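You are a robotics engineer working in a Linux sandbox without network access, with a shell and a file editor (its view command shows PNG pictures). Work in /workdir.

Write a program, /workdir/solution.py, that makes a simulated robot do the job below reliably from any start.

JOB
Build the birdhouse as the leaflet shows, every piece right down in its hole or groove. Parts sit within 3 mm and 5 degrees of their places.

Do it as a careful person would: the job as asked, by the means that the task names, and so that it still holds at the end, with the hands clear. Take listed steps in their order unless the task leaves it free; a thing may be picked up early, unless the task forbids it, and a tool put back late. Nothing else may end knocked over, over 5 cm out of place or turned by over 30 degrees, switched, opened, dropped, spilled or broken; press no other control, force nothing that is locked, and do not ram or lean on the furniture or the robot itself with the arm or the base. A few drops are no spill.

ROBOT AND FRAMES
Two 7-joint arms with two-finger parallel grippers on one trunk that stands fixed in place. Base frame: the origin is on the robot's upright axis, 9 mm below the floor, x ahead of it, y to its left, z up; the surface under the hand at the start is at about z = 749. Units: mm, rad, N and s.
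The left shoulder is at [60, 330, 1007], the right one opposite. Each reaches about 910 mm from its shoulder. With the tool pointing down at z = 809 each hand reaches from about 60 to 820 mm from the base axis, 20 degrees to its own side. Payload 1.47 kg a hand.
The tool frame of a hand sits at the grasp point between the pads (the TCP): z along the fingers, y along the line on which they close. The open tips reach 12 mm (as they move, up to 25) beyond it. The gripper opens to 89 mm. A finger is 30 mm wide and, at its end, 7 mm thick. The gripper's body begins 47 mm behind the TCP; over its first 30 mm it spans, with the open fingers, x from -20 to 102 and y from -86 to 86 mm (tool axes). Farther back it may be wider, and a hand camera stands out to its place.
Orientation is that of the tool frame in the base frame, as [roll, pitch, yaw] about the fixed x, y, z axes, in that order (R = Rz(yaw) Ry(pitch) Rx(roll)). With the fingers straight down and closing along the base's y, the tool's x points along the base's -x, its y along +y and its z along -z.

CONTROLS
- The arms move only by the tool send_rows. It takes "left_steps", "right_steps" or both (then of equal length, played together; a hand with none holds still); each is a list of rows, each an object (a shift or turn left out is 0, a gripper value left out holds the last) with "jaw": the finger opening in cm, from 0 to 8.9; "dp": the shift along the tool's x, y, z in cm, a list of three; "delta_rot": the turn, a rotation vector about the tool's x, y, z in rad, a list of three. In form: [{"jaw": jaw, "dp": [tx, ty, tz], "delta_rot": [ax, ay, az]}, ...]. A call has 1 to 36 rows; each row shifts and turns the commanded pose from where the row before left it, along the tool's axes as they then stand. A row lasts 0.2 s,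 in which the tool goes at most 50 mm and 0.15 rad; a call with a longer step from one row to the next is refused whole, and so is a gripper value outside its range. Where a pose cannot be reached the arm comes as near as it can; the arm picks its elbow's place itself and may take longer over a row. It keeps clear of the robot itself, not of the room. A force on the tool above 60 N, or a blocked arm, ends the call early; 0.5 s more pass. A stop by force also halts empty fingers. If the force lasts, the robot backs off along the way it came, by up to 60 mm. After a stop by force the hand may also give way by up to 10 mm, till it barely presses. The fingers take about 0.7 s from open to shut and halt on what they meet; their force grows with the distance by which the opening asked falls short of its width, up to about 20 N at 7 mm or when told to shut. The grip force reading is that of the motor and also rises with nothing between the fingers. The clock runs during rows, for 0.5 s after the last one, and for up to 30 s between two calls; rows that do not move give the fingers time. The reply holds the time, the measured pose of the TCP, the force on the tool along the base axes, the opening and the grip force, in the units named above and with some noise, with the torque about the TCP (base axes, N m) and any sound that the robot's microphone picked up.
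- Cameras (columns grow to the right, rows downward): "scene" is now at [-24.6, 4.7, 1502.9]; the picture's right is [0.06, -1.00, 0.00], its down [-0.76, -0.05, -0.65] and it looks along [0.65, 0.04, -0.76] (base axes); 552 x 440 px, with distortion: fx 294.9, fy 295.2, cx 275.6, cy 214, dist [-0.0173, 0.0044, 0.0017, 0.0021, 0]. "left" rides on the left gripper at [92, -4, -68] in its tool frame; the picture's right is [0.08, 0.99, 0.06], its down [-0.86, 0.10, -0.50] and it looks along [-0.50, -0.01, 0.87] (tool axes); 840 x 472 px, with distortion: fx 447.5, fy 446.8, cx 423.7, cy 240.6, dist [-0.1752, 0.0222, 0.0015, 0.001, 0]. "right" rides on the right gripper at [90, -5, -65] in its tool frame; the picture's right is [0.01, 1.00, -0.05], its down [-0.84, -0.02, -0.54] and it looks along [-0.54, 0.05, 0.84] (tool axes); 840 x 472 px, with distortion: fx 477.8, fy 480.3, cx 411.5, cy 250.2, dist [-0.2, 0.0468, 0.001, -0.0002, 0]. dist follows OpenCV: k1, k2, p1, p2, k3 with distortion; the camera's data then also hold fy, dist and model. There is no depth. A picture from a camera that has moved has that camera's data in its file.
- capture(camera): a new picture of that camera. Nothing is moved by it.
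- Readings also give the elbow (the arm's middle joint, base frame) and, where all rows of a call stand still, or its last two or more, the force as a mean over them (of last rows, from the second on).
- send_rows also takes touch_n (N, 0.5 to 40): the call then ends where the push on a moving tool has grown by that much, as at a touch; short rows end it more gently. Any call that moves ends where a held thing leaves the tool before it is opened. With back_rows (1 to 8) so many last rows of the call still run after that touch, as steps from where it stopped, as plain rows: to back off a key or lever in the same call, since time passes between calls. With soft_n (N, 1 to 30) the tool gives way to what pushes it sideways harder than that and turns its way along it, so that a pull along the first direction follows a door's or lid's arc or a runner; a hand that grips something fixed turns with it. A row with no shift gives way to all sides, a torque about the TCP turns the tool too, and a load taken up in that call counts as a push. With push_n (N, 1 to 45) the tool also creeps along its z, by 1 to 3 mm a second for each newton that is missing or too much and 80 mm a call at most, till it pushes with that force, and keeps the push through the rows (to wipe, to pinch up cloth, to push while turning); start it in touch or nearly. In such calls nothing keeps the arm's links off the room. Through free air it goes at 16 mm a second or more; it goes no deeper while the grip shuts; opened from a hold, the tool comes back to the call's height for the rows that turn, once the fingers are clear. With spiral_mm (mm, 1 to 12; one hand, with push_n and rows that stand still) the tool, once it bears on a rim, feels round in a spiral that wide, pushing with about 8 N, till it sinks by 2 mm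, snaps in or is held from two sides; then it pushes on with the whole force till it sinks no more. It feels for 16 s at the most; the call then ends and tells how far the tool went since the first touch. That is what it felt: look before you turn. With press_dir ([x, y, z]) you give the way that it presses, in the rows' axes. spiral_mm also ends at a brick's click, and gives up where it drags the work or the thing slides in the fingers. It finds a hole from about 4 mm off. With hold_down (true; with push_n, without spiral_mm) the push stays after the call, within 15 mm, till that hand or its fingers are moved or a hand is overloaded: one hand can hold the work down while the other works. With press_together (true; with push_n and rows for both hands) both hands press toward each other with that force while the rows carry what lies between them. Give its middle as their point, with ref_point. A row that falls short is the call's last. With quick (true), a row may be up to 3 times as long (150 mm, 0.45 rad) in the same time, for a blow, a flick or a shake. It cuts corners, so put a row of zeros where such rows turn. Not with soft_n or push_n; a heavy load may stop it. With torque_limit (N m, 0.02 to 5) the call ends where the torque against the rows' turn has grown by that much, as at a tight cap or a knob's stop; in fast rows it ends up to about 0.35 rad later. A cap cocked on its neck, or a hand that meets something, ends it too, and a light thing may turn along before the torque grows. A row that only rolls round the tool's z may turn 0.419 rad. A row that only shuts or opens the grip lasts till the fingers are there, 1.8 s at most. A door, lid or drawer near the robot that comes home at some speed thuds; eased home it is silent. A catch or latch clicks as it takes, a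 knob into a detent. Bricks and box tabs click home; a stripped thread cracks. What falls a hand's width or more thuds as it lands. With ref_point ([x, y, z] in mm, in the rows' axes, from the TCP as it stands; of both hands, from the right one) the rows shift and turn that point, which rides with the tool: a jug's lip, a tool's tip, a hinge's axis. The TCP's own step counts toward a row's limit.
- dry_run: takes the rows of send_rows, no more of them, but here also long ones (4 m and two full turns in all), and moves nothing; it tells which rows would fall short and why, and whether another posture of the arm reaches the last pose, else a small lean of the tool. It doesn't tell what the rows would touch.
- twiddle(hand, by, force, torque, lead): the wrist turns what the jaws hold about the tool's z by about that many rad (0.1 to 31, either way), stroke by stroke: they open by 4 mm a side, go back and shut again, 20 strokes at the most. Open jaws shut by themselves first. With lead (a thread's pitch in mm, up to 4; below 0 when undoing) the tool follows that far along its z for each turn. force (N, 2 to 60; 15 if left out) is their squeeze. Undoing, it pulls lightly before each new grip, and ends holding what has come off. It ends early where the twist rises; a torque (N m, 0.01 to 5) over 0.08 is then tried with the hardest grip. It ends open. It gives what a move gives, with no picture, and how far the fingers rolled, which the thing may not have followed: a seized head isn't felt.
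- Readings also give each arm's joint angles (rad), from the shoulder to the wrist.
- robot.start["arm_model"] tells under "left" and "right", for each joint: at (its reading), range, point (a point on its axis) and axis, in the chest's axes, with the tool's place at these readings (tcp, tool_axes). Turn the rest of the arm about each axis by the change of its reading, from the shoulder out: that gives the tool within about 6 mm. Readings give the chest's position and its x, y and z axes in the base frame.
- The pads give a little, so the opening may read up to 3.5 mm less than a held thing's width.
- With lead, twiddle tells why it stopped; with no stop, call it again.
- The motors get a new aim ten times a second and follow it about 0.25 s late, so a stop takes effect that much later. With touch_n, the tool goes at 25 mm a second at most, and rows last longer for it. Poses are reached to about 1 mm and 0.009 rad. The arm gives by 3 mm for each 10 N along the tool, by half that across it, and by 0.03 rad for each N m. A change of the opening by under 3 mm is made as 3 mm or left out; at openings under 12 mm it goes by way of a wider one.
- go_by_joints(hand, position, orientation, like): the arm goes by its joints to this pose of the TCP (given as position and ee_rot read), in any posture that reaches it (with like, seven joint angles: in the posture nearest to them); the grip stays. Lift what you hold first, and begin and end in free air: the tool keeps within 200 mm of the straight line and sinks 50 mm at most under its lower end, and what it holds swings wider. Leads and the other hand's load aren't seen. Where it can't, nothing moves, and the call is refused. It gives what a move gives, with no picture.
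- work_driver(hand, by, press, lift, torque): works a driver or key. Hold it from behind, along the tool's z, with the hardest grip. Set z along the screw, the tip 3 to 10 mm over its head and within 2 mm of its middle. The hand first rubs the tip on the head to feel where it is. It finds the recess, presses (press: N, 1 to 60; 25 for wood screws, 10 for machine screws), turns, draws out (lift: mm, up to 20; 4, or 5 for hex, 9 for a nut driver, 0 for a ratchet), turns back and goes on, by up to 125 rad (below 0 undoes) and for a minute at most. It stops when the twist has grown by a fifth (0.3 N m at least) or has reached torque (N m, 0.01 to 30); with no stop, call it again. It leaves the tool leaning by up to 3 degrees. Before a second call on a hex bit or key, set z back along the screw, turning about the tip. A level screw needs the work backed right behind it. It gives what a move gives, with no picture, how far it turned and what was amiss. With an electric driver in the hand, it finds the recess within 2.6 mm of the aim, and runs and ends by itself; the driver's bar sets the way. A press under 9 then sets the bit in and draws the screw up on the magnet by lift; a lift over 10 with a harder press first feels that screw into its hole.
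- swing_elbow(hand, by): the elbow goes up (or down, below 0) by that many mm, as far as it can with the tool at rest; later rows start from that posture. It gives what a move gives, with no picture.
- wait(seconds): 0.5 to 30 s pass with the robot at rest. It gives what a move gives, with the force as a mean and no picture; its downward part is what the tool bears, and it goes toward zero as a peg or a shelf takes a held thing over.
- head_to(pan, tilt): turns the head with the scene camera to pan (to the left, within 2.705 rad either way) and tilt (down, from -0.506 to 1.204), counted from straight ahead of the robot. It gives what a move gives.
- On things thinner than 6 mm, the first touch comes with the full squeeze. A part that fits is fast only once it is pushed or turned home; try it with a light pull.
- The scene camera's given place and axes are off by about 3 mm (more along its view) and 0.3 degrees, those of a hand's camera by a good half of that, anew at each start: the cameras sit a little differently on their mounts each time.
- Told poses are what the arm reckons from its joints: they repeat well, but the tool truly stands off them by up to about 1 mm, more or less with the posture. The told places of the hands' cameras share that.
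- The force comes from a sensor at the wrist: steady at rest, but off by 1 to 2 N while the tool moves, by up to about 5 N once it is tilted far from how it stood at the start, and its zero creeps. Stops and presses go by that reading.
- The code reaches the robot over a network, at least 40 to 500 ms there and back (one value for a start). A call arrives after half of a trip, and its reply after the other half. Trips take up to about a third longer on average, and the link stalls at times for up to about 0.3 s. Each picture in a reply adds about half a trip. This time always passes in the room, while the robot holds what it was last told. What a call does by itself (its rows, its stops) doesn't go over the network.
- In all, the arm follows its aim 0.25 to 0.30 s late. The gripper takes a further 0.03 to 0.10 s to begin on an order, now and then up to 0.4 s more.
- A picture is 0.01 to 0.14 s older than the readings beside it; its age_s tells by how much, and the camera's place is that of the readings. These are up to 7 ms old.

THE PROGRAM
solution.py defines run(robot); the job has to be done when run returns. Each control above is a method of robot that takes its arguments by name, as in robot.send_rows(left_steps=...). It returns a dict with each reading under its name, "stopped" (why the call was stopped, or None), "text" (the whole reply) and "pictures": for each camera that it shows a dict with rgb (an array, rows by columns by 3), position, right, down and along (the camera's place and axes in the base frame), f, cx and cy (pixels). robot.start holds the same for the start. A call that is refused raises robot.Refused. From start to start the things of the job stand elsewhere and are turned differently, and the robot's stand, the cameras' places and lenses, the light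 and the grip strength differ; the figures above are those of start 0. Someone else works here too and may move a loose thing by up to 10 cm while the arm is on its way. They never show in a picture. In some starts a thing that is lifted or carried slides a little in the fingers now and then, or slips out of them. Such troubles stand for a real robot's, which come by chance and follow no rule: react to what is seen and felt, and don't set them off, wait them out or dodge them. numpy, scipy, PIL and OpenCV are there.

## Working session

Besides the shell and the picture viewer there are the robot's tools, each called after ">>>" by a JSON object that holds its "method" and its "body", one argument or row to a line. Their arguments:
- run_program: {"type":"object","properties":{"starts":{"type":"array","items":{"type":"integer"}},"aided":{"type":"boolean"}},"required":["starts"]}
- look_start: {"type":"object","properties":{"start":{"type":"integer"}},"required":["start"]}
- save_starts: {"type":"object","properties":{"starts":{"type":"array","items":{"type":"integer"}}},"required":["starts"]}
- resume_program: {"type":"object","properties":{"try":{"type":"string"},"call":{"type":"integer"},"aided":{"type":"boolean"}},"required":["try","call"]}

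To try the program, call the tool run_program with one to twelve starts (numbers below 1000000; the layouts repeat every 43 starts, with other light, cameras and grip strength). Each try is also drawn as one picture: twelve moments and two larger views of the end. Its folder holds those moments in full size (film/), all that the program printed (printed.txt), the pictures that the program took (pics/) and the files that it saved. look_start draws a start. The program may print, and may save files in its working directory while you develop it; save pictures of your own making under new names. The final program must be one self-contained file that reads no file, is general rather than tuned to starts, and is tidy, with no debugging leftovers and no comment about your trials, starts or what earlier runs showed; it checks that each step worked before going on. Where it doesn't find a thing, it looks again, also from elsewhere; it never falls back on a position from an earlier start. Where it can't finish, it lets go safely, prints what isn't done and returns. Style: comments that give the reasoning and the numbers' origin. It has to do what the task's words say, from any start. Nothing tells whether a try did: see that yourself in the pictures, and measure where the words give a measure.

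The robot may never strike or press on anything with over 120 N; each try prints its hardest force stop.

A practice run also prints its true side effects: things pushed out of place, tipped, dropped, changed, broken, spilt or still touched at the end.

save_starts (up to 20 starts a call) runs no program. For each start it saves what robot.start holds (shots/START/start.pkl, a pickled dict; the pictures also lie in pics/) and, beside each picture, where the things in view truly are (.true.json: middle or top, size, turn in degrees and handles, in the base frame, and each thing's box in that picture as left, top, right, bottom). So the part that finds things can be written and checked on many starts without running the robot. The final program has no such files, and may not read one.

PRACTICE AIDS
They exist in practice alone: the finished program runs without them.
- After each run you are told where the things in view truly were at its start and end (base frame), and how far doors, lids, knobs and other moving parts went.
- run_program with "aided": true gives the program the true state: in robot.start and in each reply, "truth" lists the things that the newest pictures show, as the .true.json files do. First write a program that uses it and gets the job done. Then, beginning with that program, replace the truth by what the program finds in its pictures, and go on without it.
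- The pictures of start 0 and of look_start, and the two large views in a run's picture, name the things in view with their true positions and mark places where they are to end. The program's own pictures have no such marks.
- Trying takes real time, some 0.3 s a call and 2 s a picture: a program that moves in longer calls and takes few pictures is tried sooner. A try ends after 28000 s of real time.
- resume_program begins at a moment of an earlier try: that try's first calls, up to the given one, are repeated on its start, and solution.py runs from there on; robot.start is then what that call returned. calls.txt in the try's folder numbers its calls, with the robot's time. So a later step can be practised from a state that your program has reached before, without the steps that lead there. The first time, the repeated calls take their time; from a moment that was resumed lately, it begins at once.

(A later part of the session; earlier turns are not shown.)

View /workdir/dev/a.png

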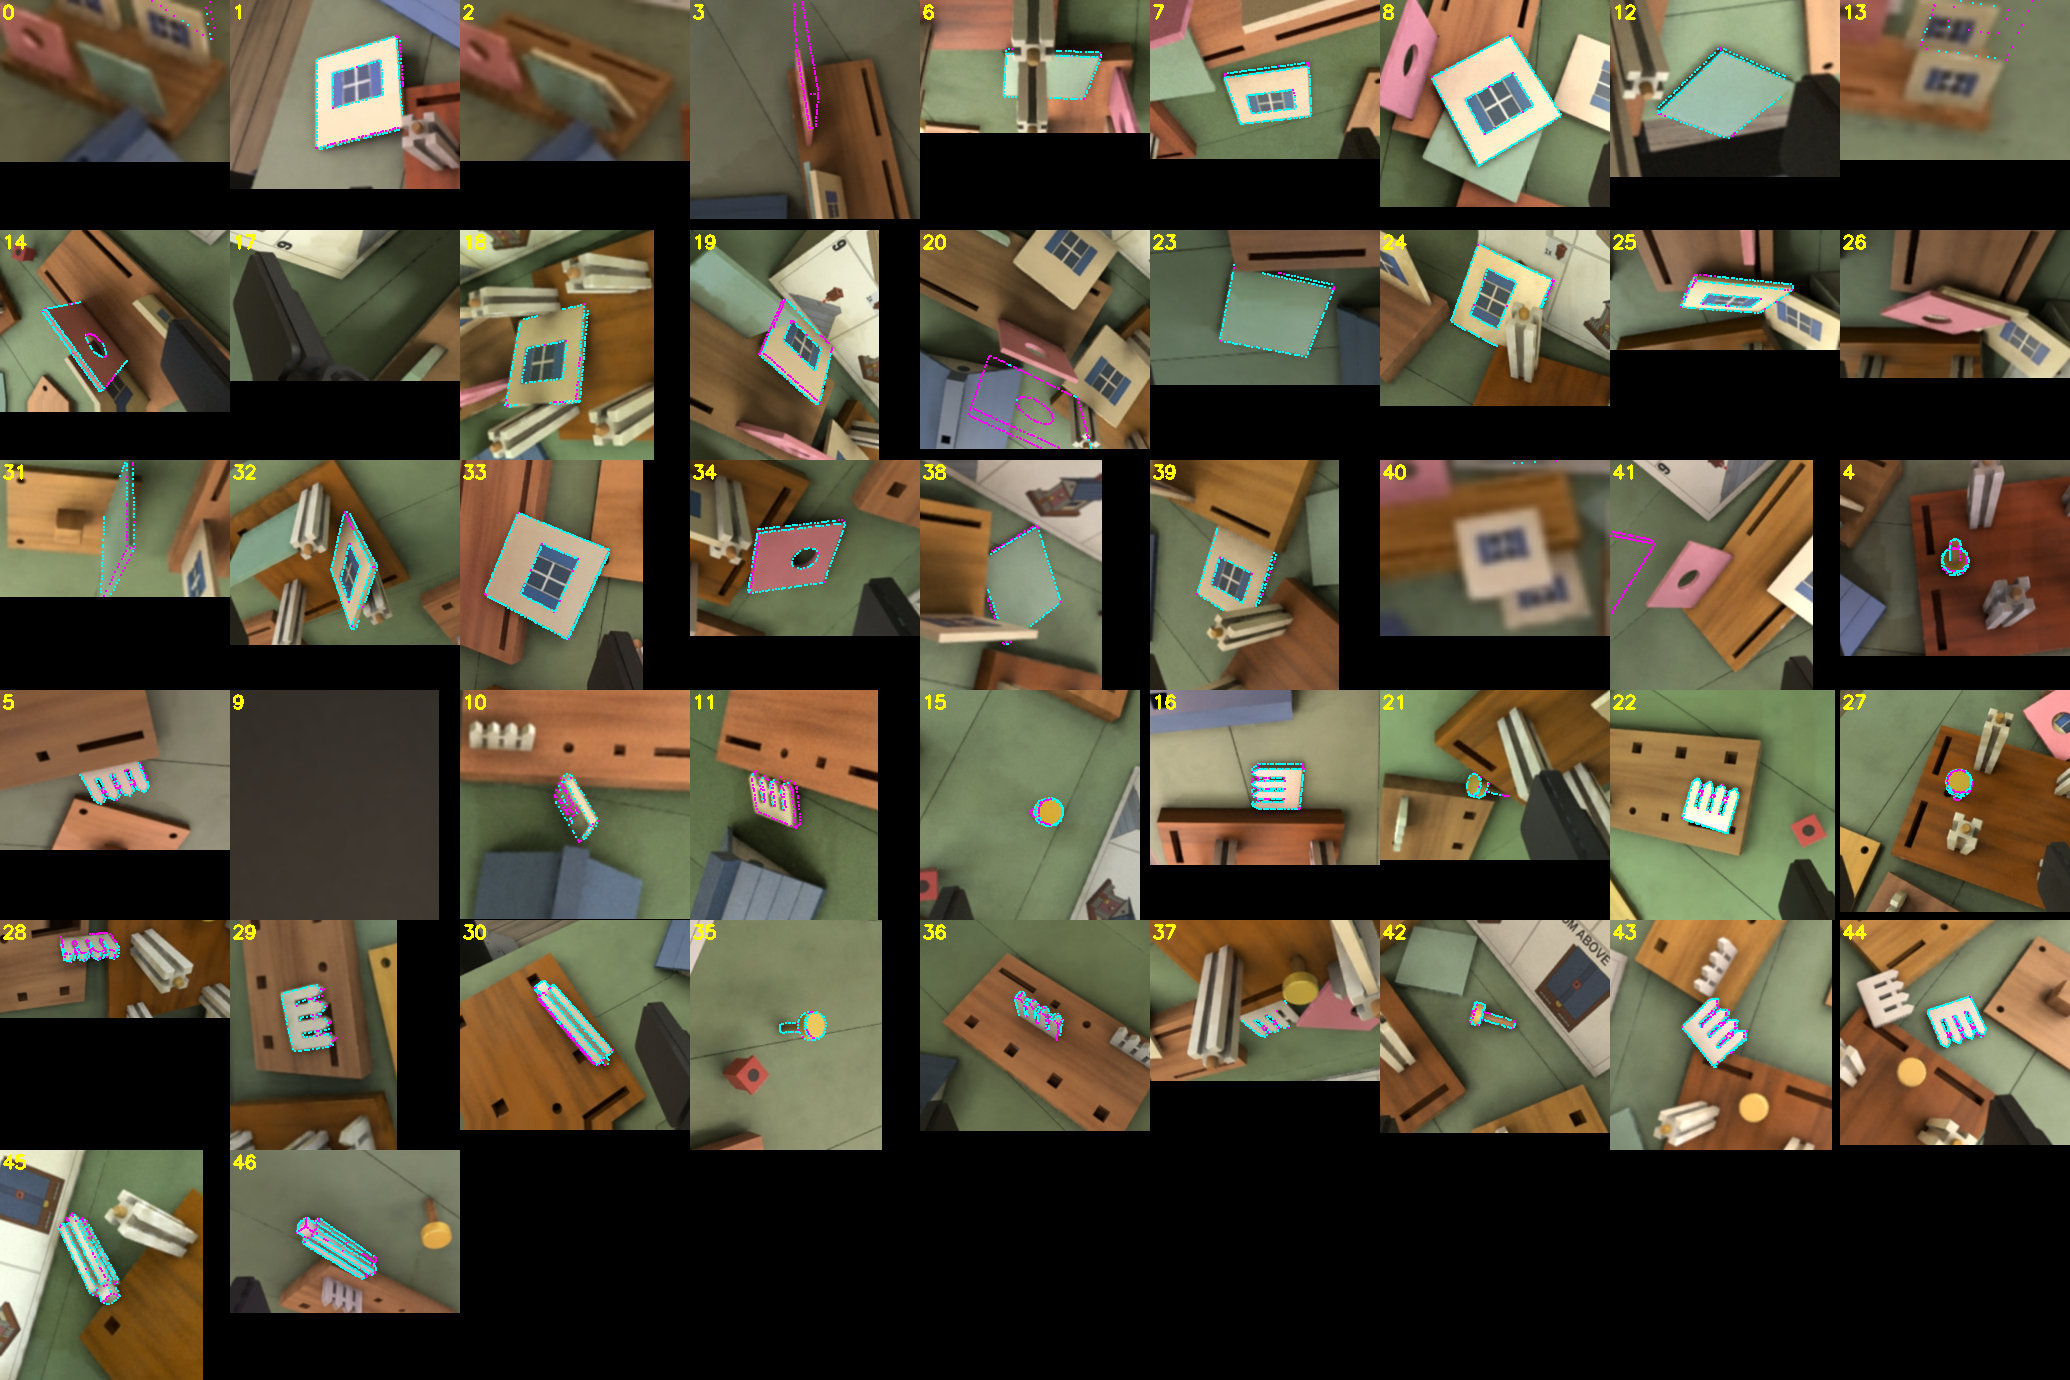

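```bash
cd /workdir/dev; ls; wc -l src/*; cat build.sh; cat src/10_frames.py src/20_shapes.py
```

```text
a.png
b.png
base0.py
build.sh
c.png
capm.py
col.npy
common.py
debug_tail.py
drop_tail.py
ed.py
falls016.pkl
fit0.pkl
fit1.pkl
fit19.pkl
fit2.pkl
fit3.pkl
fit30.pkl
fit4.pkl
fit5.pkl
fit6.pkl
fit7.pkl
fit8.pkl
fit9.pkl
m0.png
m1.png
meas.py
mont.py
o0.txt
o1.txt
prof
r.sh
scene0.pkl
scene1.pkl
scene19.pkl
scene2.pkl
scene3.pkl
scene30.pkl
scene4.pkl
scene5.pkl
scene6.pkl
scene7.pkl
scene8.pkl
scene9.pkl
sol.py
src
src_012
src_014
t1.py
t10.py
t11.py
t12.py
t13.py
t14.py
t15.py
t16.py
t17.py
t18.py
t2.py
t3.py
t4.py
t5.py
t6.py
t7.py
t8.py
t9.py
tools.py
    13 src/05_debug.py
    89 src/10_frames.py
   288 src/20_shapes.py
   265 src/30_views.py
   195 src/40_search.py
   284 src/50_scene.py
   336 src/60_plans.py
   119 src/70_rig.py
   548 src/80_job.py
  2137 total
#!/bin/bash
# sol.py = sources + debug tail (for offline tools); "dbg" installs that; "go" installs the clean program
cd /workdir/dev
cat src/*.py debug_tail.py > sol.py
[ "$1" = "dbg" ] && cp sol.py /workdir/solution.py
[ "$1" = "go" ] && cat $(ls src/*.py | grep -v 05_debug) | grep -vE '^\s*(if .*: )?(debug|snap)\(' > /workdir/solution.py
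[ "$1" = "drop" ] && cat sol.py drop_tail.py > /workdir/solution.py
exit 0
import contextlib
import heapq
import itertools
from collections import Counter, namedtuple
from functools import lru_cache

import cv2
import numpy as np
from scipy.spatial import ConvexHull
from scipy.spatial.transform import Rotation

cv2.setNumThreads(1)

# ----------------------------------------------------------------------------------------------
# Poses: 4 x 4 matrices in the base frame, mm and rad
# ----------------------------------------------------------------------------------------------

X, Y, Z = np.eye(3)


def rot(vector):
    return cv2.Rodrigues(np.asarray(vector, float))[0]


def turn_between(a, b):
    """The shortest turn from one unit vector to another, as a rotation vector."""
    axis = np.cross(a, b)
    return np.arctan2(norm(axis), a @ b) * (unit(axis) if norm(axis) > 1e-8 else X)


def rotvec(R):
    return Rotation.from_matrix(R[:3, :3]).as_rotvec()


def pose(p=(0, 0, 0), R=None):
    T = np.eye(4)
    T[:3, 3] = p
    if R is not None:
        T[:3, :3] = R
    return T


def level(x, y, z, yaw=0.0):
    return pose((x, y, z), rot(yaw * Z))


def inv(T):
    return pose(-T[:3, :3].T @ T[:3, 3], T[:3, :3].T)


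def apply(T, points):
    return np.asarray(points, float) @ T[:3, :3].T + T[:3, 3]


def shifted(T, by):
    return pose(T[:3, 3] + by, T[:3, :3])


def norm(v):
    return np.linalg.norm(v, axis=-1)


def unit(v):
    return v / np.maximum(norm(v), 1e-9)[..., None]


def wrap(angle):
    return (angle + np.pi) % (2 * np.pi) - np.pi


def azimuth(v):
    return np.arctan2(v[1], v[0])


def corner_angle(a, b, opposite):
    return np.arccos(np.clip((a * a + b * b - opposite ** 2) / (2 * a * b), -1, 1))


def level_move(a, b):
    """The shift and the turn about z that best take the points a to the points b."""
    u, v = a - a.mean(0), b - b.mean(0)
    R = rot(np.arctan2(np.cross(u, v)[:, 2].sum(), (u * v)[:, :2].sum()) * Z)
    return pose((b.mean(0) - R @ a.mean(0)) * (1, 1, 0), R)


def tilt_of(T):
    return np.arccos(np.clip(T[2, 2], -1, 1))


# ----------------------------------------------------------------------------------------------
# Shapes: unions of convex prisms, with flat marks for holes and windows
# ----------------------------------------------------------------------------------------------

TABLE, WOOD, PINE, WHITE, CREAM, PINK, MINT, BLUE, YELLOW, RED, DARK = range(11)


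def rectangle(width, depth, x=0.0, y=0.0):
    return np.array([(-1, -1), (1, -1), (1, 1), (-1, 1)]) * (width / 2, depth / 2) + (x, y)


def circle(diameter, x=0.0, y=0.0):
    """A 20-gon whose sides are on average as far out as the circle."""
    a = np.arange(20) * np.pi / 10
    return 0.504 * diameter * np.stack([np.cos(a), np.sin(a)], 1) + (x, y)


def in_plane(outline, at, axis=2):
    return np.insert(np.asarray(outline, float), axis, at, axis=1)


class Prism:
    """A convex outline drawn out along one axis; a round one may have its rims bevelled."""

    def __init__(self, outline, low, high, colour=DARK, axis=2, bevel=0.0):
        rings = [in_plane(outline, at, axis) for at in (low + bevel, high - bevel)]
        if bevel:
            inner = outline - bevel * unit(outline)
            rings = [in_plane(inner, low, axis), *rings, in_plane(inner, high, axis)]
        n = len(outline)
        self.colour = colour
        self.corners = np.vstack(rings)
        self.faces = [np.array([a[i - 1], a[i], b[i], b[i - 1]])
                      for a, b in zip(rings, rings[1:]) for i in range(n)] + [rings[0], rings[-1]]
        first = np.array([f[:3] for f in self.faces])
        normals = unit(np.cross(first[:, 1] - first[:, 0], first[:, 2] - first[:, 1]))
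        outward = ((first[:, 0] - self.corners.mean(0)) * normals).sum(1)
        self.normals = m = normals * np.sign(outward)[:, None]
        self.offsets = (m * first[:, 0]).sum(1)
        bands = [[m[-2]] * n, *m[:-2].reshape(-1, n, 3), [m[-1]] * n]
        self.edges = [(a[i - 1], a[i], below[i], above[i])
                      for a, below, above in zip(rings, bands, bands[1:]) for i in range(n)]
        self.edges += [(a[i - 1], b[i - 1], band[i - 1], band[i])
                       for a, b, band in zip(rings, rings[1:], bands[1:]) for i in range(n)]


def box(width, depth, low, high, colour=DARK, x=0.0, y=0.0):
    return Prism(rectangle(width, depth, x, y), low, high, colour)


class Mark:
    """A hole's mouth or a painted patch on a face that looks along +-axis."""

    def __init__(self, outline, at, colour=DARK, axis=2, side=1):
        self.corners = in_plane(outline, at, axis)
        self.normal = side * np.eye(3)[axis]
        self.colour = colour
        self.slab = Prism(outline, at - 0.1, at + 0.1, colour, axis)


class Shape:
    EDGE_STEP = 1.0  # mm between the samples along an edge

    def __init__(self, prisms, marks=(), turns=1):
        self.prisms, self.marks = prisms, marks
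        self.paint = prisms[0].colour
        self.turns = turns  # so many turns about z look alike
        self.normals = np.vstack([p.normals for p in prisms])
        self.offsets = np.concatenate([p.offsets for p in prisms])
        self.starts = np.cumsum([0] + [len(p.offsets) for p in prisms[:-1]])
        self.corners = np.vstack([p.corners for p in prisms])
        self.low, self.high = self.corners.min(0), self.corners.max(0)
        self.middle = (self.low + self.high) / 2
        self.radius = norm(self.corners - self.middle).max()

    def distance(self, points):
        """A lower bound of the distance to the surface; below 0 inside."""
        beyond = points @ self.normals.T - self.offsets
        return np.maximum.reduceat(beyond, self.starts, axis=1).min(1)

    def entries(self, eye, points, grow=0.0):
        """How far along each line from eye (0) to a point (1) it enters each prism, if at all."""
        if len(points) > 2000:  # in parts, to spare the memory
            return np.vstack([self.entries(eye, part, grow) for part in np.array_split(points, 2)])
        along = (points - eye) @ self.normals.T
        along[np.abs(along) < 1e-9] = 1e-9
        t = (self.offsets + grow - self.normals @ eye) / along
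        enter = np.maximum.reduceat(np.where(along < 0, t, 0), self.starts, axis=1)
        leave = np.minimum.reduceat(np.where(along > 0, t, 1), self.starts, axis=1)
        return np.where(enter < leave, enter, np.inf)

    @lru_cache(None)
    def edge_samples(self):
        """Points on the outer edges: place, direction and the normals of the two faces."""
        lines = [e for p in self.prisms for e in p.edges]
        lines += [(m.corners[i - 1], m.corners[i], m.normal, m.normal)
                  for m in self.marks for i in range(len(m.corners))]
        rows = []
        for a, b, n1, n2 in lines:
            count = max(1, round(norm(b - a) / self.EDGE_STEP))
            points = a + np.outer((np.arange(count) + 0.5) / count, b - a)
            rows.append(np.hstack([points, np.tile(np.r_[unit(b - a), n1, n2], (count, 1))]))
        p, d, n1, n2 = np.split(np.vstack(rows), 4, axis=1)
        # Where another prism adjoins either face, this is a seam and not an edge.
        keep = norm(n1 - n2) < 1e-6
        keep |= ((self.distance(p + 0.3 * n1 - 0.1 * n2) > 0)
                 & (self.distance(p + 0.3 * n2 - 0.1 * n1) > 0))
        return p[keep], d[keep], n1[keep], n2[keep]

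    @lru_cache(None)
    def surface_samples(self, count):
        """About count points spread over the outside: place, normal, colour, area of each."""
        fans = [(f[0], f[i - 1], f[i], n, p.colour) for p in self.prisms
                for f, n in zip(p.faces, p.normals) for i in range(2, len(f))]
        a, b, c, normals, colours = (np.array(column) for column in zip(*fans))
        areas = np.cumsum(norm(np.cross(b - a, c - a)) / 2)
        k = np.arange(count) + 0.5
        i = np.searchsorted(areas, k / count * areas[-1])
        uv = np.outer(k, (0.754878, 0.569840)) % 1  # the evenly spread R2 sequence
        uv = np.where(uv.sum(1, keepdims=True) > 1, 1 - uv, uv)
        points = a[i] + uv[:, :1] * (b - a)[i] + uv[:, 1:] * (c - a)[i]
        normals, colours = normals[i], colours[i]
        for m in self.marks:
            colours[(points @ m.slab.normals.T < m.slab.offsets).all(1)] = m.colour
        keep = self.distance(points + 0.2 * normals) > 0
        return points[keep], normals[keep], colours[keep], areas[-1] / count

    @lru_cache(None)
    def rests(self):
        """The poses in which it can rest on the plane z = 0, the upright one first."""
        centre = self.surface_samples(400)[0].mean(0)
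        planes = ConvexHull(self.corners).equations
        found = {}
        for plane in sorted(planes, key=lambda plane: plane[2]):
            foot = centre - (plane[:3] @ centre + plane[3]) * plane[:3]
            if (planes[:, :3] @ foot + planes[:, 3]).max() < 0.01:
                found.setdefault((round(plane[2], 1), round(plane[3])),
                                 pose(-plane[3] * Z, rot(turn_between(plane[:3], -Z))))
        return list(found.values())


# The kit at scale 1, as measured in rectified close-ups; all pieces share one scale, which is
# measured at each start. Each piece's origin is the middle of its foot. The floor's y axis
# points to the back of the house.
FLOOR_TOP, RACK_TOP, HOLE_DEPTH = 22, 24, 14
HOUSE_Y, POST_AT = 26, 55
POST_HOLES = [(i * POST_AT, HOUSE_Y + j * POST_AT) for j in (1, -1) for i in (1, -1)]
PERCH_HOLE, DOOR_HOLE = (0, -62), 62
FENCE_SLOTS = [(50, -87), (-50, -87)]
RACK_PERCH, RACK_CHIMNEY = (-24, -40), (26, -40)
WALLS = ["plain wall", "window wall", "window wall", "door wall"]
# For each piece that has one: its rack, how deep it stands in it, and where.
RACKS = {"post": ("post rack", 13, [(x, 45) for x in (-99, -33, 33, 99)]),
         "fence": ("post rack", HOLE_DEPTH, [(-90, -40), (90, -40)]),
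         "perch": ("post rack", HOLE_DEPTH, [RACK_PERCH]),
         "chimney": ("post rack", 12, [RACK_CHIMNEY]),
         **{kind: ("wall rack", HOLE_DEPTH, [(x, y) for x in (-64, 64) for y in (-45, 45)])
            for kind in WALLS}}
QUARTERS = list(itertools.product((1, -1), repeat=2))


def wall_shape(colour, patches):
    marks = [Mark(outline, 3 * side, paint, 1, side) for outline, paint in patches
             for side in (1, -1)]
    return Shape([box(95, 6, 0, 98.6, colour)], marks, 2)


def fence_shape():
    picket = np.array([(-6, 18), (6, 18), (6, 47), (0, 53), (-6, 47)])
    pickets = [Prism(picket + (x, 0), -4, 4, WHITE, 1) for x in (-24, -8, 8, 24)]
    return Shape([box(60, 8, 0, 18, WHITE), box(56, 4, 33, 39, WHITE)] + pickets, turns=2)


def roof_shape():
    slope = np.array([(80, 0), (80, 9), (10.5, 65), (5, 60)])
    gable = [(-70, 0), (70, 0), (70, 8), (5, 59), (-5, 59), (-70, 8)]
    return Shape([box(22, 166, 61, 88, BLUE), Prism(slope, -83, 83, BLUE, 1),
                  Prism(slope * (-1, 1), -83, 83, BLUE, 1), Prism(gable, -72, 72, CREAM, 1)],
                 [Mark(rectangle(11, 11), 88)], 2)


SHAPES = {
    "floor": Shape(
        [box(190, 208, 0, FLOOR_TOP, WOOD)],
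        [Mark(rectangle(15, 15, *at), FLOOR_TOP) for at in POST_HOLES]
        + [Mark(rectangle(61, 9, *at), FLOOR_TOP) for at in FENCE_SLOTS]
        + [Mark(circle(10.7, *PERCH_HOLE), FLOOR_TOP)]),
    "post rack": Shape(
        [box(260, 136, 0, RACK_TOP, WOOD)],
        [Mark(circle(10, *RACK_PERCH), RACK_TOP),
         Mark(rectangle(10, 10, *RACK_CHIMNEY), RACK_TOP)]),
    "wall rack": Shape([box(250, 120, 0, RACK_TOP, WOOD)], turns=2),
    "post": Shape(
        [box(14, 14, 0, 113, WHITE), Prism(circle(8), 113, 120.4, PINE)]
        + [box(8.4, 8.4, 13, 113, WHITE, 7.8 * i, 7.8 * j) for i, j in QUARTERS], turns=4),
    "plain wall": wall_shape(MINT, []),
    "window wall": wall_shape(CREAM, [(rectangle(57, 39, 0, 57), BLUE)]),
    "door wall": wall_shape(PINK, [(circle(32, 0, DOOR_HOLE), DARK)]),
    "perch": Shape([Prism(circle(28), 44, 56, YELLOW, bevel=1.2),
                    Prism(circle(10), 0, 46, PINE, bevel=0.8)], turns=20),
    "fence": fence_shape(),
    "ceiling": Shape(
        [box(140, 140, 0, 9, PINE), box(29.5, 29.5, 9, 33, PINE)],
        [Mark(circle(9, i * POST_AT, j * POST_AT), 9) for i, j in QUARTERS], 4),
    "roof": roof_shape(),
    "chimney": Shape(
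        [box(22, 22, 12, 41, RED), box(25.7, 25.7, 41, 45, RED), box(10, 10, 0, 12, PINE)],
        [Mark(circle(12), 45)], 4),
    "leaflet": Shape([Prism([(-95, 0), (95, 0), (42, 265)], -210, 210, WHITE, 0)]),
}


class Thing:
    """A shape at a pose and a scale."""

    def __init__(self, kind, T, scale=1.0, shape=None):
        self.kind, self.T, self.scale = kind, T, scale
        self.shape = shape or SHAPES[kind]

    def at(self, T):
        return Thing(self.kind, T, self.scale, self.shape)

    def world(self, points):
        return apply(self.T, self.scale * np.asarray(points))

    def local(self, points):
        return (points - self.T[:3, 3]) @ self.T[:3, :3] / self.scale

    def seat(self, x, y, z, yaw=0.0):
        return self.T @ level(*self.scale * np.array([x, y, z]), yaw)

    def distance(self, points):
        return self.scale * self.shape.distance(self.local(points))

    @property
    def middle(self):
        return self.world(self.shape.middle)

    @property
    def radius(self):
        return self.scale * self.shape.radius

    @property
    def corners(self):
        return self.world(self.shape.corners)

    def gap(self, other, enough):
        """The distance to another thing, up to enough. The nearest points lie on an edge."""
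        least = enough
        if (other.distance(self.middle[None])[0] < self.radius + enough
                and self.distance(other.middle[None])[0] < other.radius + enough):
            for a, b in ((self, other), (other, self)):
                points = b.local(a.world(a.shape.edge_samples()[0][::3]))
                outside = np.maximum(b.shape.low - points, points - b.shape.high).max(1)
                near = points[b.scale * outside < least]
                least = b.scale * b.shape.distance(near).min(initial=least / b.scale)
        return least


def finger_reach(opening):
    """How far the tips stand beyond the TCP: they swing on 55 mm links (12 open, 25 at most)."""
    return np.sqrt(55 ** 2 - (opening / 2 - 9) ** 2) - 30


@lru_cache(None)
def hand_shape(opening):
    """The gripper in its tool frame, as outlined in the other hand's pictures."""
    g, tip = opening / 2, finger_reach(opening)
    prisms = [Prism([(-21, -47), (21, -47), (38, -150), (-38, -150)], -52, 52, axis=1)]
    knuckle = np.array([(g + 3, tip - 38), (g + 18, tip - 38), (min(g + 50, 86), tip - 66),
                        (min(g + 50, 86), tip - 85), (40, -95), (5, -47)])
    for side in (1, -1):
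        prisms += [box(31, 6.5, tip - 42, tip, y=side * (g + 3.25)),
                   box(17, 13, tip - 42, tip - 5, y=side * (g + 6.5)),
                   Prism(knuckle * (side, 1), -15, 15, axis=0)]
    return Shape(prisms)


@lru_cache(None)
def bulk_shape(opening):
    """The gripper with its camera, the plug on its back and the wrist, for keeping clear."""
    return Shape(hand_shape(opening).prisms + [
        box(100, 60, -150, -52, x=70), box(30, 50, -150, -80, x=-43), box(90, 90, -300, -150)])


FOREARM = Shape([box(100, 120, -50, 390)])  # from the wrist's centre along z to the elbow
```

```bash
cd /workdir/dev; cat src/40_search.py
```

```text
# ----------------------------------------------------------------------------------------------
# Searching by colour, for poses near enough that the edges can take over
# ----------------------------------------------------------------------------------------------

# Taken against that of the table top in the same camera, a tint hardly depends on light and colour
# cast. For each paint, from TABLE to DARK, as sampled on the kit: the mean (3), the deviations (3)
# and the correlations (3).
PAINTS = np.array([
    (0.00, 0.00, -0.01, 0.018, 0.037, 0.19, 0.17, -0.32, -0.67),
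    (0.50, 0.36, 1.06, 0.090, 0.134, 0.22, 0.13, -0.02, -0.05),
    (0.33, 0.26, 1.57, 0.059, 0.103, 0.31, 0.01, -0.04, -0.53),
    (0.18, 0.01, 1.59, 0.044, 0.075, 0.29, 0.36, -0.51, -0.55),
    (0.19, 0.09, 1.65, 0.051, 0.077, 0.25, 0.18, -0.43, -0.46),
    (0.54, -0.13, 1.28, 0.070, 0.100, 0.23, -0.34, -0.35, -0.44),
    (-0.02, 0.05, 1.46, 0.046, 0.058, 0.22, 0.27, -0.44, -0.43),
    (-0.02, -0.30, 1.13, 0.053, 0.100, 0.28, 0.46, 0.06, -0.25),
    (0.25, 0.54, 1.75, 0.070, 0.162, 0.25, 0.65, -0.51, -0.35),
    (0.61, 0.18, 0.91, 0.116, 0.152, 0.33, -0.14, -0.30, -0.21),
    (0.58, 0.30, 0.27, 0.180, 0.220, 0.65, 0.33, -0.70, -0.20)])
CAST_SHARE = (0.8, 0.5, 0.7)  # so much of a change in the table's tint shows on the other paints
GREEN, GREEN_SPREAD = np.array([-0.09, 0.34, 4.85]), np.array([0.06, 0.07, 0.3])


def table_tint(views, points):
    """The commonest tint about the table's green, at points that mostly lie on the table."""
    pixels = [v.project(points)[0] for v in views]
    seen = tints(np.vstack([v.sample(p)[v.shows(p)] for v, p in zip(views, pixels)]))
    tint = GREEN
    for width in np.linspace(2, 0.5, 12):
        weight = np.exp(-0.5 * norm((seen - tint) / GREEN_SPREAD / width) ** 2) + 1e-12
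        tint = weight @ seen / weight.sum()
    return tint


def misfit(off, paint):
    """How ill a paint fits tints so far off its mean: -2 log of a Student's t with 6 degrees."""
    deviations, (a, b, c) = PAINTS[paint, 3:6], PAINTS[paint, 6:]
    spread = np.outer(deviations, deviations) * [[1, a, b], [a, 1, c], [b, c, 1]]
    squares = (off @ np.linalg.inv(spread) * off).sum(-1)
    return 9 * np.log1p(squares / 6) + np.log(np.linalg.det(spread))


def paint_misfits(seen, table):
    """The misfit of each paint, along a new last axis."""
    means = [table] + list(PAINTS[1:, :3] + table * CAST_SHARE)
    return np.stack([misfit(seen - mean, paint) for paint, mean in enumerate(means)], -1)


class Evidence:
    """What a view shows that the known things don't explain, for each paint: 1 where a pixel has
    that paint, 0 where it has some other new one, and -1 where it looks as expected."""

    def __init__(self, view, table, known):
        self.view = view
        v, u = np.mgrid[:view.size[1]:2, :view.size[0]:2]
        seen = tints(view.sample(np.dstack([u, v])))
        misfits = paint_misfits(seen, table)
        rays = np.dstack([(np.dstack([u, v]) - view.centre) / view.f, np.ones(u.shape)])
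        rays = unit(rays) @ view.T[:3, :3].T
        self.range = np.where(view.valid[::2, ::2], 2000.0, 0.0)  # to the first known surface
        surfaces = np.full(u.shape, -1)  # numbered by thing and paint
        for i, thing in enumerate(list(known) + view.hands):
            to = thing.middle - view.eye
            near = to @ to - np.maximum(rays @ to, 0) ** 2 < thing.radius ** 2
            entries = 2000 * thing.shape.entries(
                thing.local(view.eye), thing.local(view.eye + 2000 * rays[near]), 0.7)
            own = i * len(PAINTS) + np.array([p.colour for p in thing.shape.prisms])
            nearer = entries.min(1) < self.range[near]
            surfaces[near] = np.where(nearer, own[entries.argmin(1)], surfaces[near])
            self.range[near] = np.minimum(entries.min(1), self.range[near])
        expected = misfits[..., TABLE].copy()
        for surface in np.unique(surfaces[surfaces >= 0]):
            # A known surface may also look as most of it does in this view.
            on, paint = surfaces == surface, surface % len(PAINTS)
            as_seen = misfit(seen[on] - np.median(seen[on], 0), paint)
            expected[on] = np.minimum(misfits[on, paint], as_seen)
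        better = (expected[..., None] - misfits).astype(np.float32) / 3
        most = better.max(2, keepdims=True)
        self.maps = (np.clip(np.minimum(better, 1.5 + 0.6 * (better - most)), -1, 1)
                     + np.clip(2 * most - 1, -1, 1)).astype(np.float16) / 2

    def at(self, points, paints):
        """The evidence at these points, and whether they could be seen."""
        pixels = np.round(self.view.project(points)[0] / 2)
        u, v = np.moveaxis(np.clip(pixels, 0, (self.view.size - 1) // 2).astype(int), -1, 0)
        seen = ((u == pixels[..., 0]) & (v == pixels[..., 1])
                & (norm(points - self.view.eye) < self.range[v, u] + 5))
        return seen * self.maps[v, u, paints].astype(float), seen


def mean_evidence(evidence, points, paint):
    values, seen = zip(*(e.at(points, paint) for e in evidence))
    return np.sum(values, 0) / (np.sum(seen, 0) + 0.5)


def plane_grid(low, high, z, step):
    x, y = np.mgrid[low[0]:high[0]:step, low[1]:high[1]:step]
    return np.dstack([x, y, np.full(x.shape, z)])


class Template:
    """Samples of the surface of things that stand together, in the frame of the first.

    With a halo, samples of the table round its foot count against a pose where they are covered."""

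    def __init__(self, things, halo):
        rows, first = [], things[0]
        if halo:
            ring = Shape([box(*2.15 * first.shape.high[:2], 0, 1000)])
            points, normals, _, _ = ring.surface_samples(80)
            area = 100 * first.shape.surface_samples(400)[3] / len(points)
            rows.append((first.scale * points * (1, 1, 0), unit(normals + 0.3 * Z),
                         np.full(len(points), first.shape.paint), np.full(len(points), -area)))
        for thing in things:
            count = 400 if thing is first else 60
            points, normals, paints, area = thing.shape.surface_samples(count)
            T = inv(first.T) @ thing.T
            rows.append((apply(T, thing.scale * points), normals @ T[:3, :3].T, paints,
                         np.full(len(points), area)))
        self.points, self.normals, self.paints, self.areas = map(np.concatenate, zip(*rows))
        self.middle, self.radius = first.scale * first.shape.middle, first.radius

    def scores(self, R, p, evidence):
        """The mean evidence on the surface in sight, at each orientation and middle."""
        points = (self.points - self.middle) @ np.swapaxes(R, 1, 2) + p[:, None]
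        normals = self.normals @ np.swapaxes(R, 1, 2)
        total, amount = 0, 0.2 * self.areas.sum()  # a glimpse proves less than a full view
        for e in evidence:
            facing = self.areas * np.maximum((normals * unit(e.view.eye - points)).sum(2), 0)
            values, seen = e.at(points, self.paints)
            total, amount = total + (facing * values).sum(1), amount + np.abs(facing * seen).sum(1)
        return total / amount

    def climb(self, R, p, evidence, free):
        """Better a pose by random steps that shrink: (score, pose). Unless free, it stays level."""
        random = np.random.default_rng(0)
        spread = np.r_[0.15 * self.radius * np.array([1, 1, free]), 0.3 * np.array([free, free, 1])]
        for size in np.geomspace(1, 0.1, 16 if free else 9):
            steps = size * spread * random.normal(size=(24, 6))
            steps[0] = 0
            turned, moved = Rotation.from_rotvec(steps[:, 3:]).as_matrix() @ R, p + steps[:, :3]
            scores = self.scores(turned, moved, evidence)
            R, p = turned[scores.argmax()], moved[scores.argmax()]
        return scores.max(), pose(p - R @ self.middle, R)


def likely_spots(evidence, grid, allowed, paint, size, count):
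    """The count points of the grid round which the paint is densest, size apart."""
    step = norm(grid[1, 0] - grid[0, 0])
    density = np.maximum(mean_evidence(evidence, grid, paint), 0) * allowed
    density = cv2.GaussianBlur(density.astype(np.float32), (0, 0), 0.35 * size / step)
    spots = []
    while len(spots) < count and density.max() > 0.02:
        spots.append(grid.reshape(-1, 3)[density.argmax()])
        density[norm(grid - spots[-1]) < size] = 0
    return spots


def rough_poses(first, template, rests, spots, evidence, free, tries):
    """Distinct poses of a thing, from so many tries at each spot. The better come first, but
    those near a better one are put back, lest one false spot crowd the others out."""
    turned = [level(0, 0, 0, yaw) @ rest for rest in rests for yaw in yaws(first, rest)]
    R = np.array(turned)[:, :3, :3]
    climbed = []
    for spot in spots:
        p = np.array([spot if free else (*spot[:2], first.at(T).middle[2]) for T in turned])
        climbed += [template.climb(R[i], p[i], evidence, free)
                    for i in np.argsort(-template.scores(R, p, evidence))[:tries]]
    climbed.sort(key=lambda result: -result[0])
    ranked = []
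    for score, T in climbed:
        thing = first.at(T)
        near = [t for _, t in ranked if norm(t.middle - thing.middle) < thing.radius]
        if score > 0.5 * climbed[0][0] and all(apart(t, T) > 0.3 * t.radius for t in near):
            ranked.append((score * 0.85 ** len(near), thing))
    return [thing.T for _, thing in sorted(ranked, key=lambda result: -result[0])]


def yaws(thing, rest):
    """Turns about the upright, 30 degrees apart, in which a resting thing looks different."""
    turns = thing.shape.turns if abs(rest[2, 2]) > 0.99 else 1
    return np.arange(0, 2 * np.pi / turns - 0.01, np.pi / 6)


def likenesses(thing, T):
    """The poses in which the thing looks as it does at T."""
    turns = thing.shape.turns
    return [T @ level(0, 0, 0, 2 * np.pi * k / turns) for k in range(turns)]


def apart(thing, T):
    """How far the thing's farthest corner is from its place at the pose T or at one like it."""
    return min(norm(thing.at(like).corners - thing.corners).max() for like in likenesses(thing, T))
```

```bash
cd /workdir/dev; cat src/50_scene.py
```

```text
# ----------------------------------------------------------------------------------------------
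# What stands where
# ----------------------------------------------------------------------------------------------

TABLE_GUESS = 745  # the height of the top as told, good to about 15 mm; it is then measured
PLAIN = 0.55  # a right pose has from this share of its edges borne out up to 0.9
SURE = 0.42  # halfway from there to 0.3, the most that a wrong pose gets by chance
LIKELY = 0.33  # enough for a thing that is looked for only where it is expected
LARGE = ("roof", "floor", "post rack", "wall rack", "ceiling", "leaflet")


class Trouble(Exception):
    """A step didn't work, and may be tried again."""


class Lost(Trouble):
    """A thing has to be looked for again."""

    def __init__(self, thing, why):
        super().__init__(f"the {thing.kind} {why}")
        self.thing = thing


class Stuck(Exception):
    """The job can't be finished."""


def carried(things, T):
    """Copies of things that stand together, with the first at T."""
    return [t.at(T @ inv(things[0].T) @ t.T) for t in things]


def adopt(things, copies):
    for thing, copy in zip(things, copies):
        thing.T, thing.scale = copy.T, copy.scale


class Scene:
    def __init__(self):
        self.z, self.scale = TABLE_GUESS, 1.0
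        self.table = None
        self.tints = {}  # of the table top, for each camera
        self.things = []
        self.base = {}  # for a piece, the rack or floor that it stands in

    def all(self, kind):
        return [t for t in self.things if t.kind == kind]

    def one(self, kind):
        return self.all(kind)[0]

    def group(self, thing):
        """The things that move as one with this thing, the lowest first."""
        base = self.base.get(thing, thing)
        return [base] + [t for t in self.things if self.base.get(t) is base]

    def besides(self, things):
        return [t for t in self.things if t not in things]

    def with_things(self, things):
        other = Scene()
        vars(other).update(vars(self), things=things)
        return other

    def free_seats(self, piece):
        """The places for the piece in its rack that no other piece takes up: (rack, pose)."""
        if piece.kind not in RACKS:
            return []
        name, depth, places = RACKS[piece.kind]
        rack = self.one(name)
        seats = [rack.seat(*at, RACK_TOP - depth) for at in places]
        return [(rack, T) for T in seats
                if all(piece.at(T).gap(t, 2) > 1 for t in self.besides([piece, rack]))]

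    def grid(self, z, step):
        return plane_grid(self.table.corners.min(0), self.table.corners.max(0), z, step)

    def inland(self, points):
        """How far the points are inside the table's outline, seen from above."""
        return (self.table.shape.high - np.abs(self.table.local(points)))[..., :2].min(-1)

    def overhang(self, thing):
        """How far a thing juts out over the table's far or side edges, where walls may stand."""
        normals, offsets = self.table.shape.normals[:4], self.table.shape.offsets[:4]
        away = normals @ self.table.local(np.zeros(3)) < offsets
        return (self.table.local(thing.corners) @ normals.T - offsets)[:, away].max()

    def clearance(self, bodies, things, enough):
        least = min(enough, *(body.corners[:, 2].min() - self.z for body in bodies))
        for body, thing in itertools.product(bodies, things):
            least = body.gap(thing, least)
        return least

    def rests(self, thing):
        return [pose(self.scale * T[:3, 3] + self.z * Z, T[:3, :3]) for T in thing.shape.rests()]

    def evidence(self, views, known):
        return [Evidence(view, self.tints[view.camera], known) for view in views]

    def find_table(self, views):
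        middle = plane_grid((350, -400), (750, 400), self.z, 8)
        for camera in {v.camera for v in views}:
            self.tints[camera] = table_tint([v for v in views if v.camera == camera], middle)
        grid = plane_grid((100, -1000), (1300, 1000), self.z, 8)
        green = mean_evidence(self.evidence(views, []), grid, TABLE) < -0.2
        green = cv2.morphologyEx(green.astype(np.uint8), cv2.MORPH_OPEN, np.ones((3, 3)))
        count, labels, stats, _ = cv2.connectedComponentsWithStats(green)
        if count < 2:
            raise Trouble("the table isn't in sight")
        top = grid[labels == 1 + stats[1:, cv2.CC_STAT_AREA].argmax()]
        centre, size, degrees = cv2.minAreaRect(top[:, :2].astype(np.float32))
        self.table = Thing("table", level(*centre, 0, np.radians(degrees)), 1.0,
                           Shape([box(*size, 0, self.z)]))

    def search(self, things, views, near=None, free=False, seats=(), surveying=False):
        """Look for things that stand together: (support of their edges, copies as found).

        They are sought on the table (within near, a place and a distance) and at the seats; if
        free, in any attitude up to the house's height."""
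        first, known = things[0], self.besides(things)
        evidence = self.evidence(views, known)
        big = first.shape.radius > 90
        rests = self.rests(first)[:1 if big and not free else None]
        points, normals, paints, _ = first.shape.surface_samples(400)
        paint = first.shape.paint
        heights = set()
        for rest in rests:
            upper = (paints == paint) & (normals @ rest[2, :3] > -0.5)
            heights.add(10 * round(apply(rest, first.scale * points[upper])[:, 2].mean() / 10))
        spots = []
        for z in self.z + np.arange(10, 160, 25) if free else sorted(heights):
            grid = self.grid(z, 8 if big else 4)
            allowed = self.inland(grid) > 0.35 * first.radius
            if near is not None:
                allowed &= norm((grid - near[0])[..., :2]) < near[1]
            spots += likely_spots(evidence, grid, allowed, paint, 0.8 * first.radius, 5)
        template = Template(things, big and not free)
        best = (-np.inf, 0.0, things)

        def contest(poses):
            nonlocal best
            for T in poses:
                copies = carried(things, T)
                share, copy = self.try_pose(copies, views, known, free, surveying), copies[0]
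                colour = template.scores(copy.T[None, :3, :3], copy.middle[None], evidence)[0]
                if (colour > 0.1 and share + 0.5 * colour > best[0]
                        and (surveying or self.clearance([copy], known, 0) > -4)):
                    best = (share + 0.5 * colour, share, copies)

        # By colour, the sides of these look much alike.
        ways = {"floor": (0, 1, 2, 3), "roof": (0, 1), "post rack": (0, 2)}.get(first.kind, (0,))
        contest(seats)
        for i, T in enumerate(rough_poses(first, template, rests, spots, evidence, free, 3)[:12]):
            if i < 2 or best[1] < PLAIN:
                contest(T @ level(0, 0, 0, k * np.pi / 2) for k in ways)
        if first.kind == "post rack":  # three of its posts also fit if it is taken one pitch off
            contest([best[2][0].seat(pitch, 0, 0) for pitch in (66, -66)])
        if len(rests) > 1 and best[1]:  # colour tells well where it lies, but hardly which way
            contest(rough_poses(first, template, rests, [best[2][0].middle], evidence, free, 12))
        return best[1:]

    def try_pose(self, things, views, known, free, surveying):
        """Fit things from a rough pose, and tell how well the pictures bear them out."""
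        first = things[0]
        fresh = not self.besides(self.all("leaflet"))  # the table's height isn't measured yet
        unknown = fresh or first.kind == "leaflet"  # nor is the thing's scale
        tilt = 0.2 if free else 0.1 if tilt_of(first.T) > 0.5 else 0.0
        rise = 8 if free or fresh else 1
        turn = min(0.3, 15 / first.radius)
        freedoms = [Freedom(things, pose(first.middle if tilt else first.T[:3, 3]),
                            (8, 8, rise, tilt, tilt, turn, 0.06 * unknown))]
        as_told = [v.T for v in views]
        if surveying and first.radius > 60:
            freedoms += mount_errors(views)
        for reach in (24, 10) if unknown else (12,):
            fit(things, views, known, freedoms, reach, 8)
        share, amount = edge_support(things, views, known)
        for view, T in zip(views, as_told):
            view.T = T
        return share * amount / (amount + 5)

    def kit(self, kind):
        """A new thing, with the pieces that come in it."""
        base = Thing(kind, pose(), self.scale)
        stock = {"post rack": ["post", "fence"], "wall rack": ["plain wall"]}.get(kind, [])
        return [base] + [Thing(name, base.seat(*at, RACK_TOP - RACKS[name][1]), self.scale)
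                         for name in stock for at in RACKS[name][2]]

    def find_missing(self, views, enough):
        """Look for the large things not yet found, the plainest first; returns those still missing.

        Each one found explains a part of the views, so that the others may then stand out."""
        def missing():
            return [kind for kind in LARGE if not self.all(kind)]

        before = missing()
        for kind in before:
            share, things = self.search(self.kit(kind), views, surveying=True)
            debug("found", kind, share)
            if share > enough:
                self.things += things
                self.base.update({t: things[0] for t in things[1:]})
                if kind == "wall rack":
                    self.tell_walls(things[1:], views)
                if kind in ("roof", "floor", "post rack"):
                    self.calibrate(views)
        return before if missing() == before else self.find_missing(views, enough)

    def tell_walls(self, walls, views):
        """Give the four walls the kinds whose paints fit them best, taken together."""
        total = Counter()
        for wall, kind in itertools.product(walls, set(WALLS)):
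            points, normals, paints, _ = SHAPES[kind].surface_samples(400)
            points, normals = wall.world(points), normals @ wall.T[:3, :3].T
            for view in views:
                pixels = view.project(points)[0]
                facing = (normals * unit(view.eye - points)).sum(1)
                seen = (view.shows(pixels) & (facing > 0.2)
                        & ~hidden(view.eye, points, self.things + view.hands, wall))
                misfits = paint_misfits(tints(view.sample(pixels)), self.tints[view.camera])
                total[wall, kind] += (seen * facing) @ misfits[np.arange(len(paints)), paints]
        kinds = min(itertools.permutations(WALLS),
                    key=lambda kinds: sum(total[pair] for pair in zip(walls, kinds)))
        for wall, kind in zip(walls, kinds):
            wall.kind, wall.shape = kind, SHAPES[kind]

    def calibrate(self, views):
        """Fit the things, the table's height, the kit's scale and the cameras' mounts at once."""
        things = self.besides(self.all("leaflet"))
        feet = [pose(self.group(t)[0].T[:3, 3]) for t in things]
        freedoms = [on_table(self.group(t), 3, 0.03) for t in things if t not in self.base]
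        freedoms.append(Freedom(things, feet, (0, 0, 5, 0, 0, 0, 0.02)))
        fit(things, views, self.things, freedoms + mount_errors(views) + arm_errors(views), 8, 2)
        self.z, self.scale = things[0].T[2, 3], things[0].scale

    def track(self, thing, views):
        """Follow a small move of a thing, with all that stands with it; False if it is gone."""
        group = self.group(thing)
        copies, others = carried(group, group[0].T), self.besides(group)
        if edge_support([thing], views, self.things)[1] < 20:  # too little of it is in sight
            debug("   track", thing.kind, "unseen")
            return True
        askew = tilt_of(group[0].T) > 0.05
        spread = (3, 3, 0.3, 0.01 * askew, 0.01 * askew, 4 / group[0].radius)
        fit(copies, views, others, [Freedom(copies, pose(group[0].middle), spread)], 12, 6)
        share = min(edge_support(some, views, others + copies)[0]
                    for some in (copies, [copies[group.index(thing)]]))
        debug("   track", thing.kind, share, copies[0].middle - group[0].middle)
        if share > LIKELY:
            adopt(group, copies)
        snap("track", self, views)
        return share > LIKELY

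    def locate(self, thing, views, near, goal):
        """Look for a thing that may have been moved or have fallen, even into its goal, and for
        whatever else in the views has moved. Returns whether it is found, and where it seems to be."""
        snap("refind", self, views)
        for base in self.besides(list(self.base) + [thing] * (thing.kind in HOLDS)):
            if not self.track(base, views):
                share, copies = self.search(self.group(base), views,
                                            near if base is thing else (base.middle, 160))
                debug("   refound", base.kind, share, copies[0].middle)
                if share > SURE:
                    adopt(self.group(base), copies)
                elif thing in self.group(base):
                    return False, copies[0].middle
        if thing.kind not in HOLDS or thing in self.base and self.track(thing, views):
            return True, thing.middle
        self.base.pop(thing, None)
        racked = self.free_seats(thing)
        seats = [T for _, T in racked] + [goal, thing.T]
        share, (copy,) = self.search([thing], views, near, False, seats)
        near = (copy.middle, 0) if share > PLAIN else near
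        other, (askew,) = self.search([thing], views, near, True, seats + [copy.T])
        debug("   refound", thing.kind, share, copy.middle, tilt_of(copy.T), "free", other, askew.middle, tilt_of(askew.T))
        if other > share + 0.08:  # with more freedom, a fit is always a little better
            share, copy = other, askew
        if share > SURE:
            thing.T = copy.T
            self.base.update({thing: rack for rack, T in racked if apart(thing, T) < 8})
        snap("refind", self, views)
        return share > SURE, copy.middle
```

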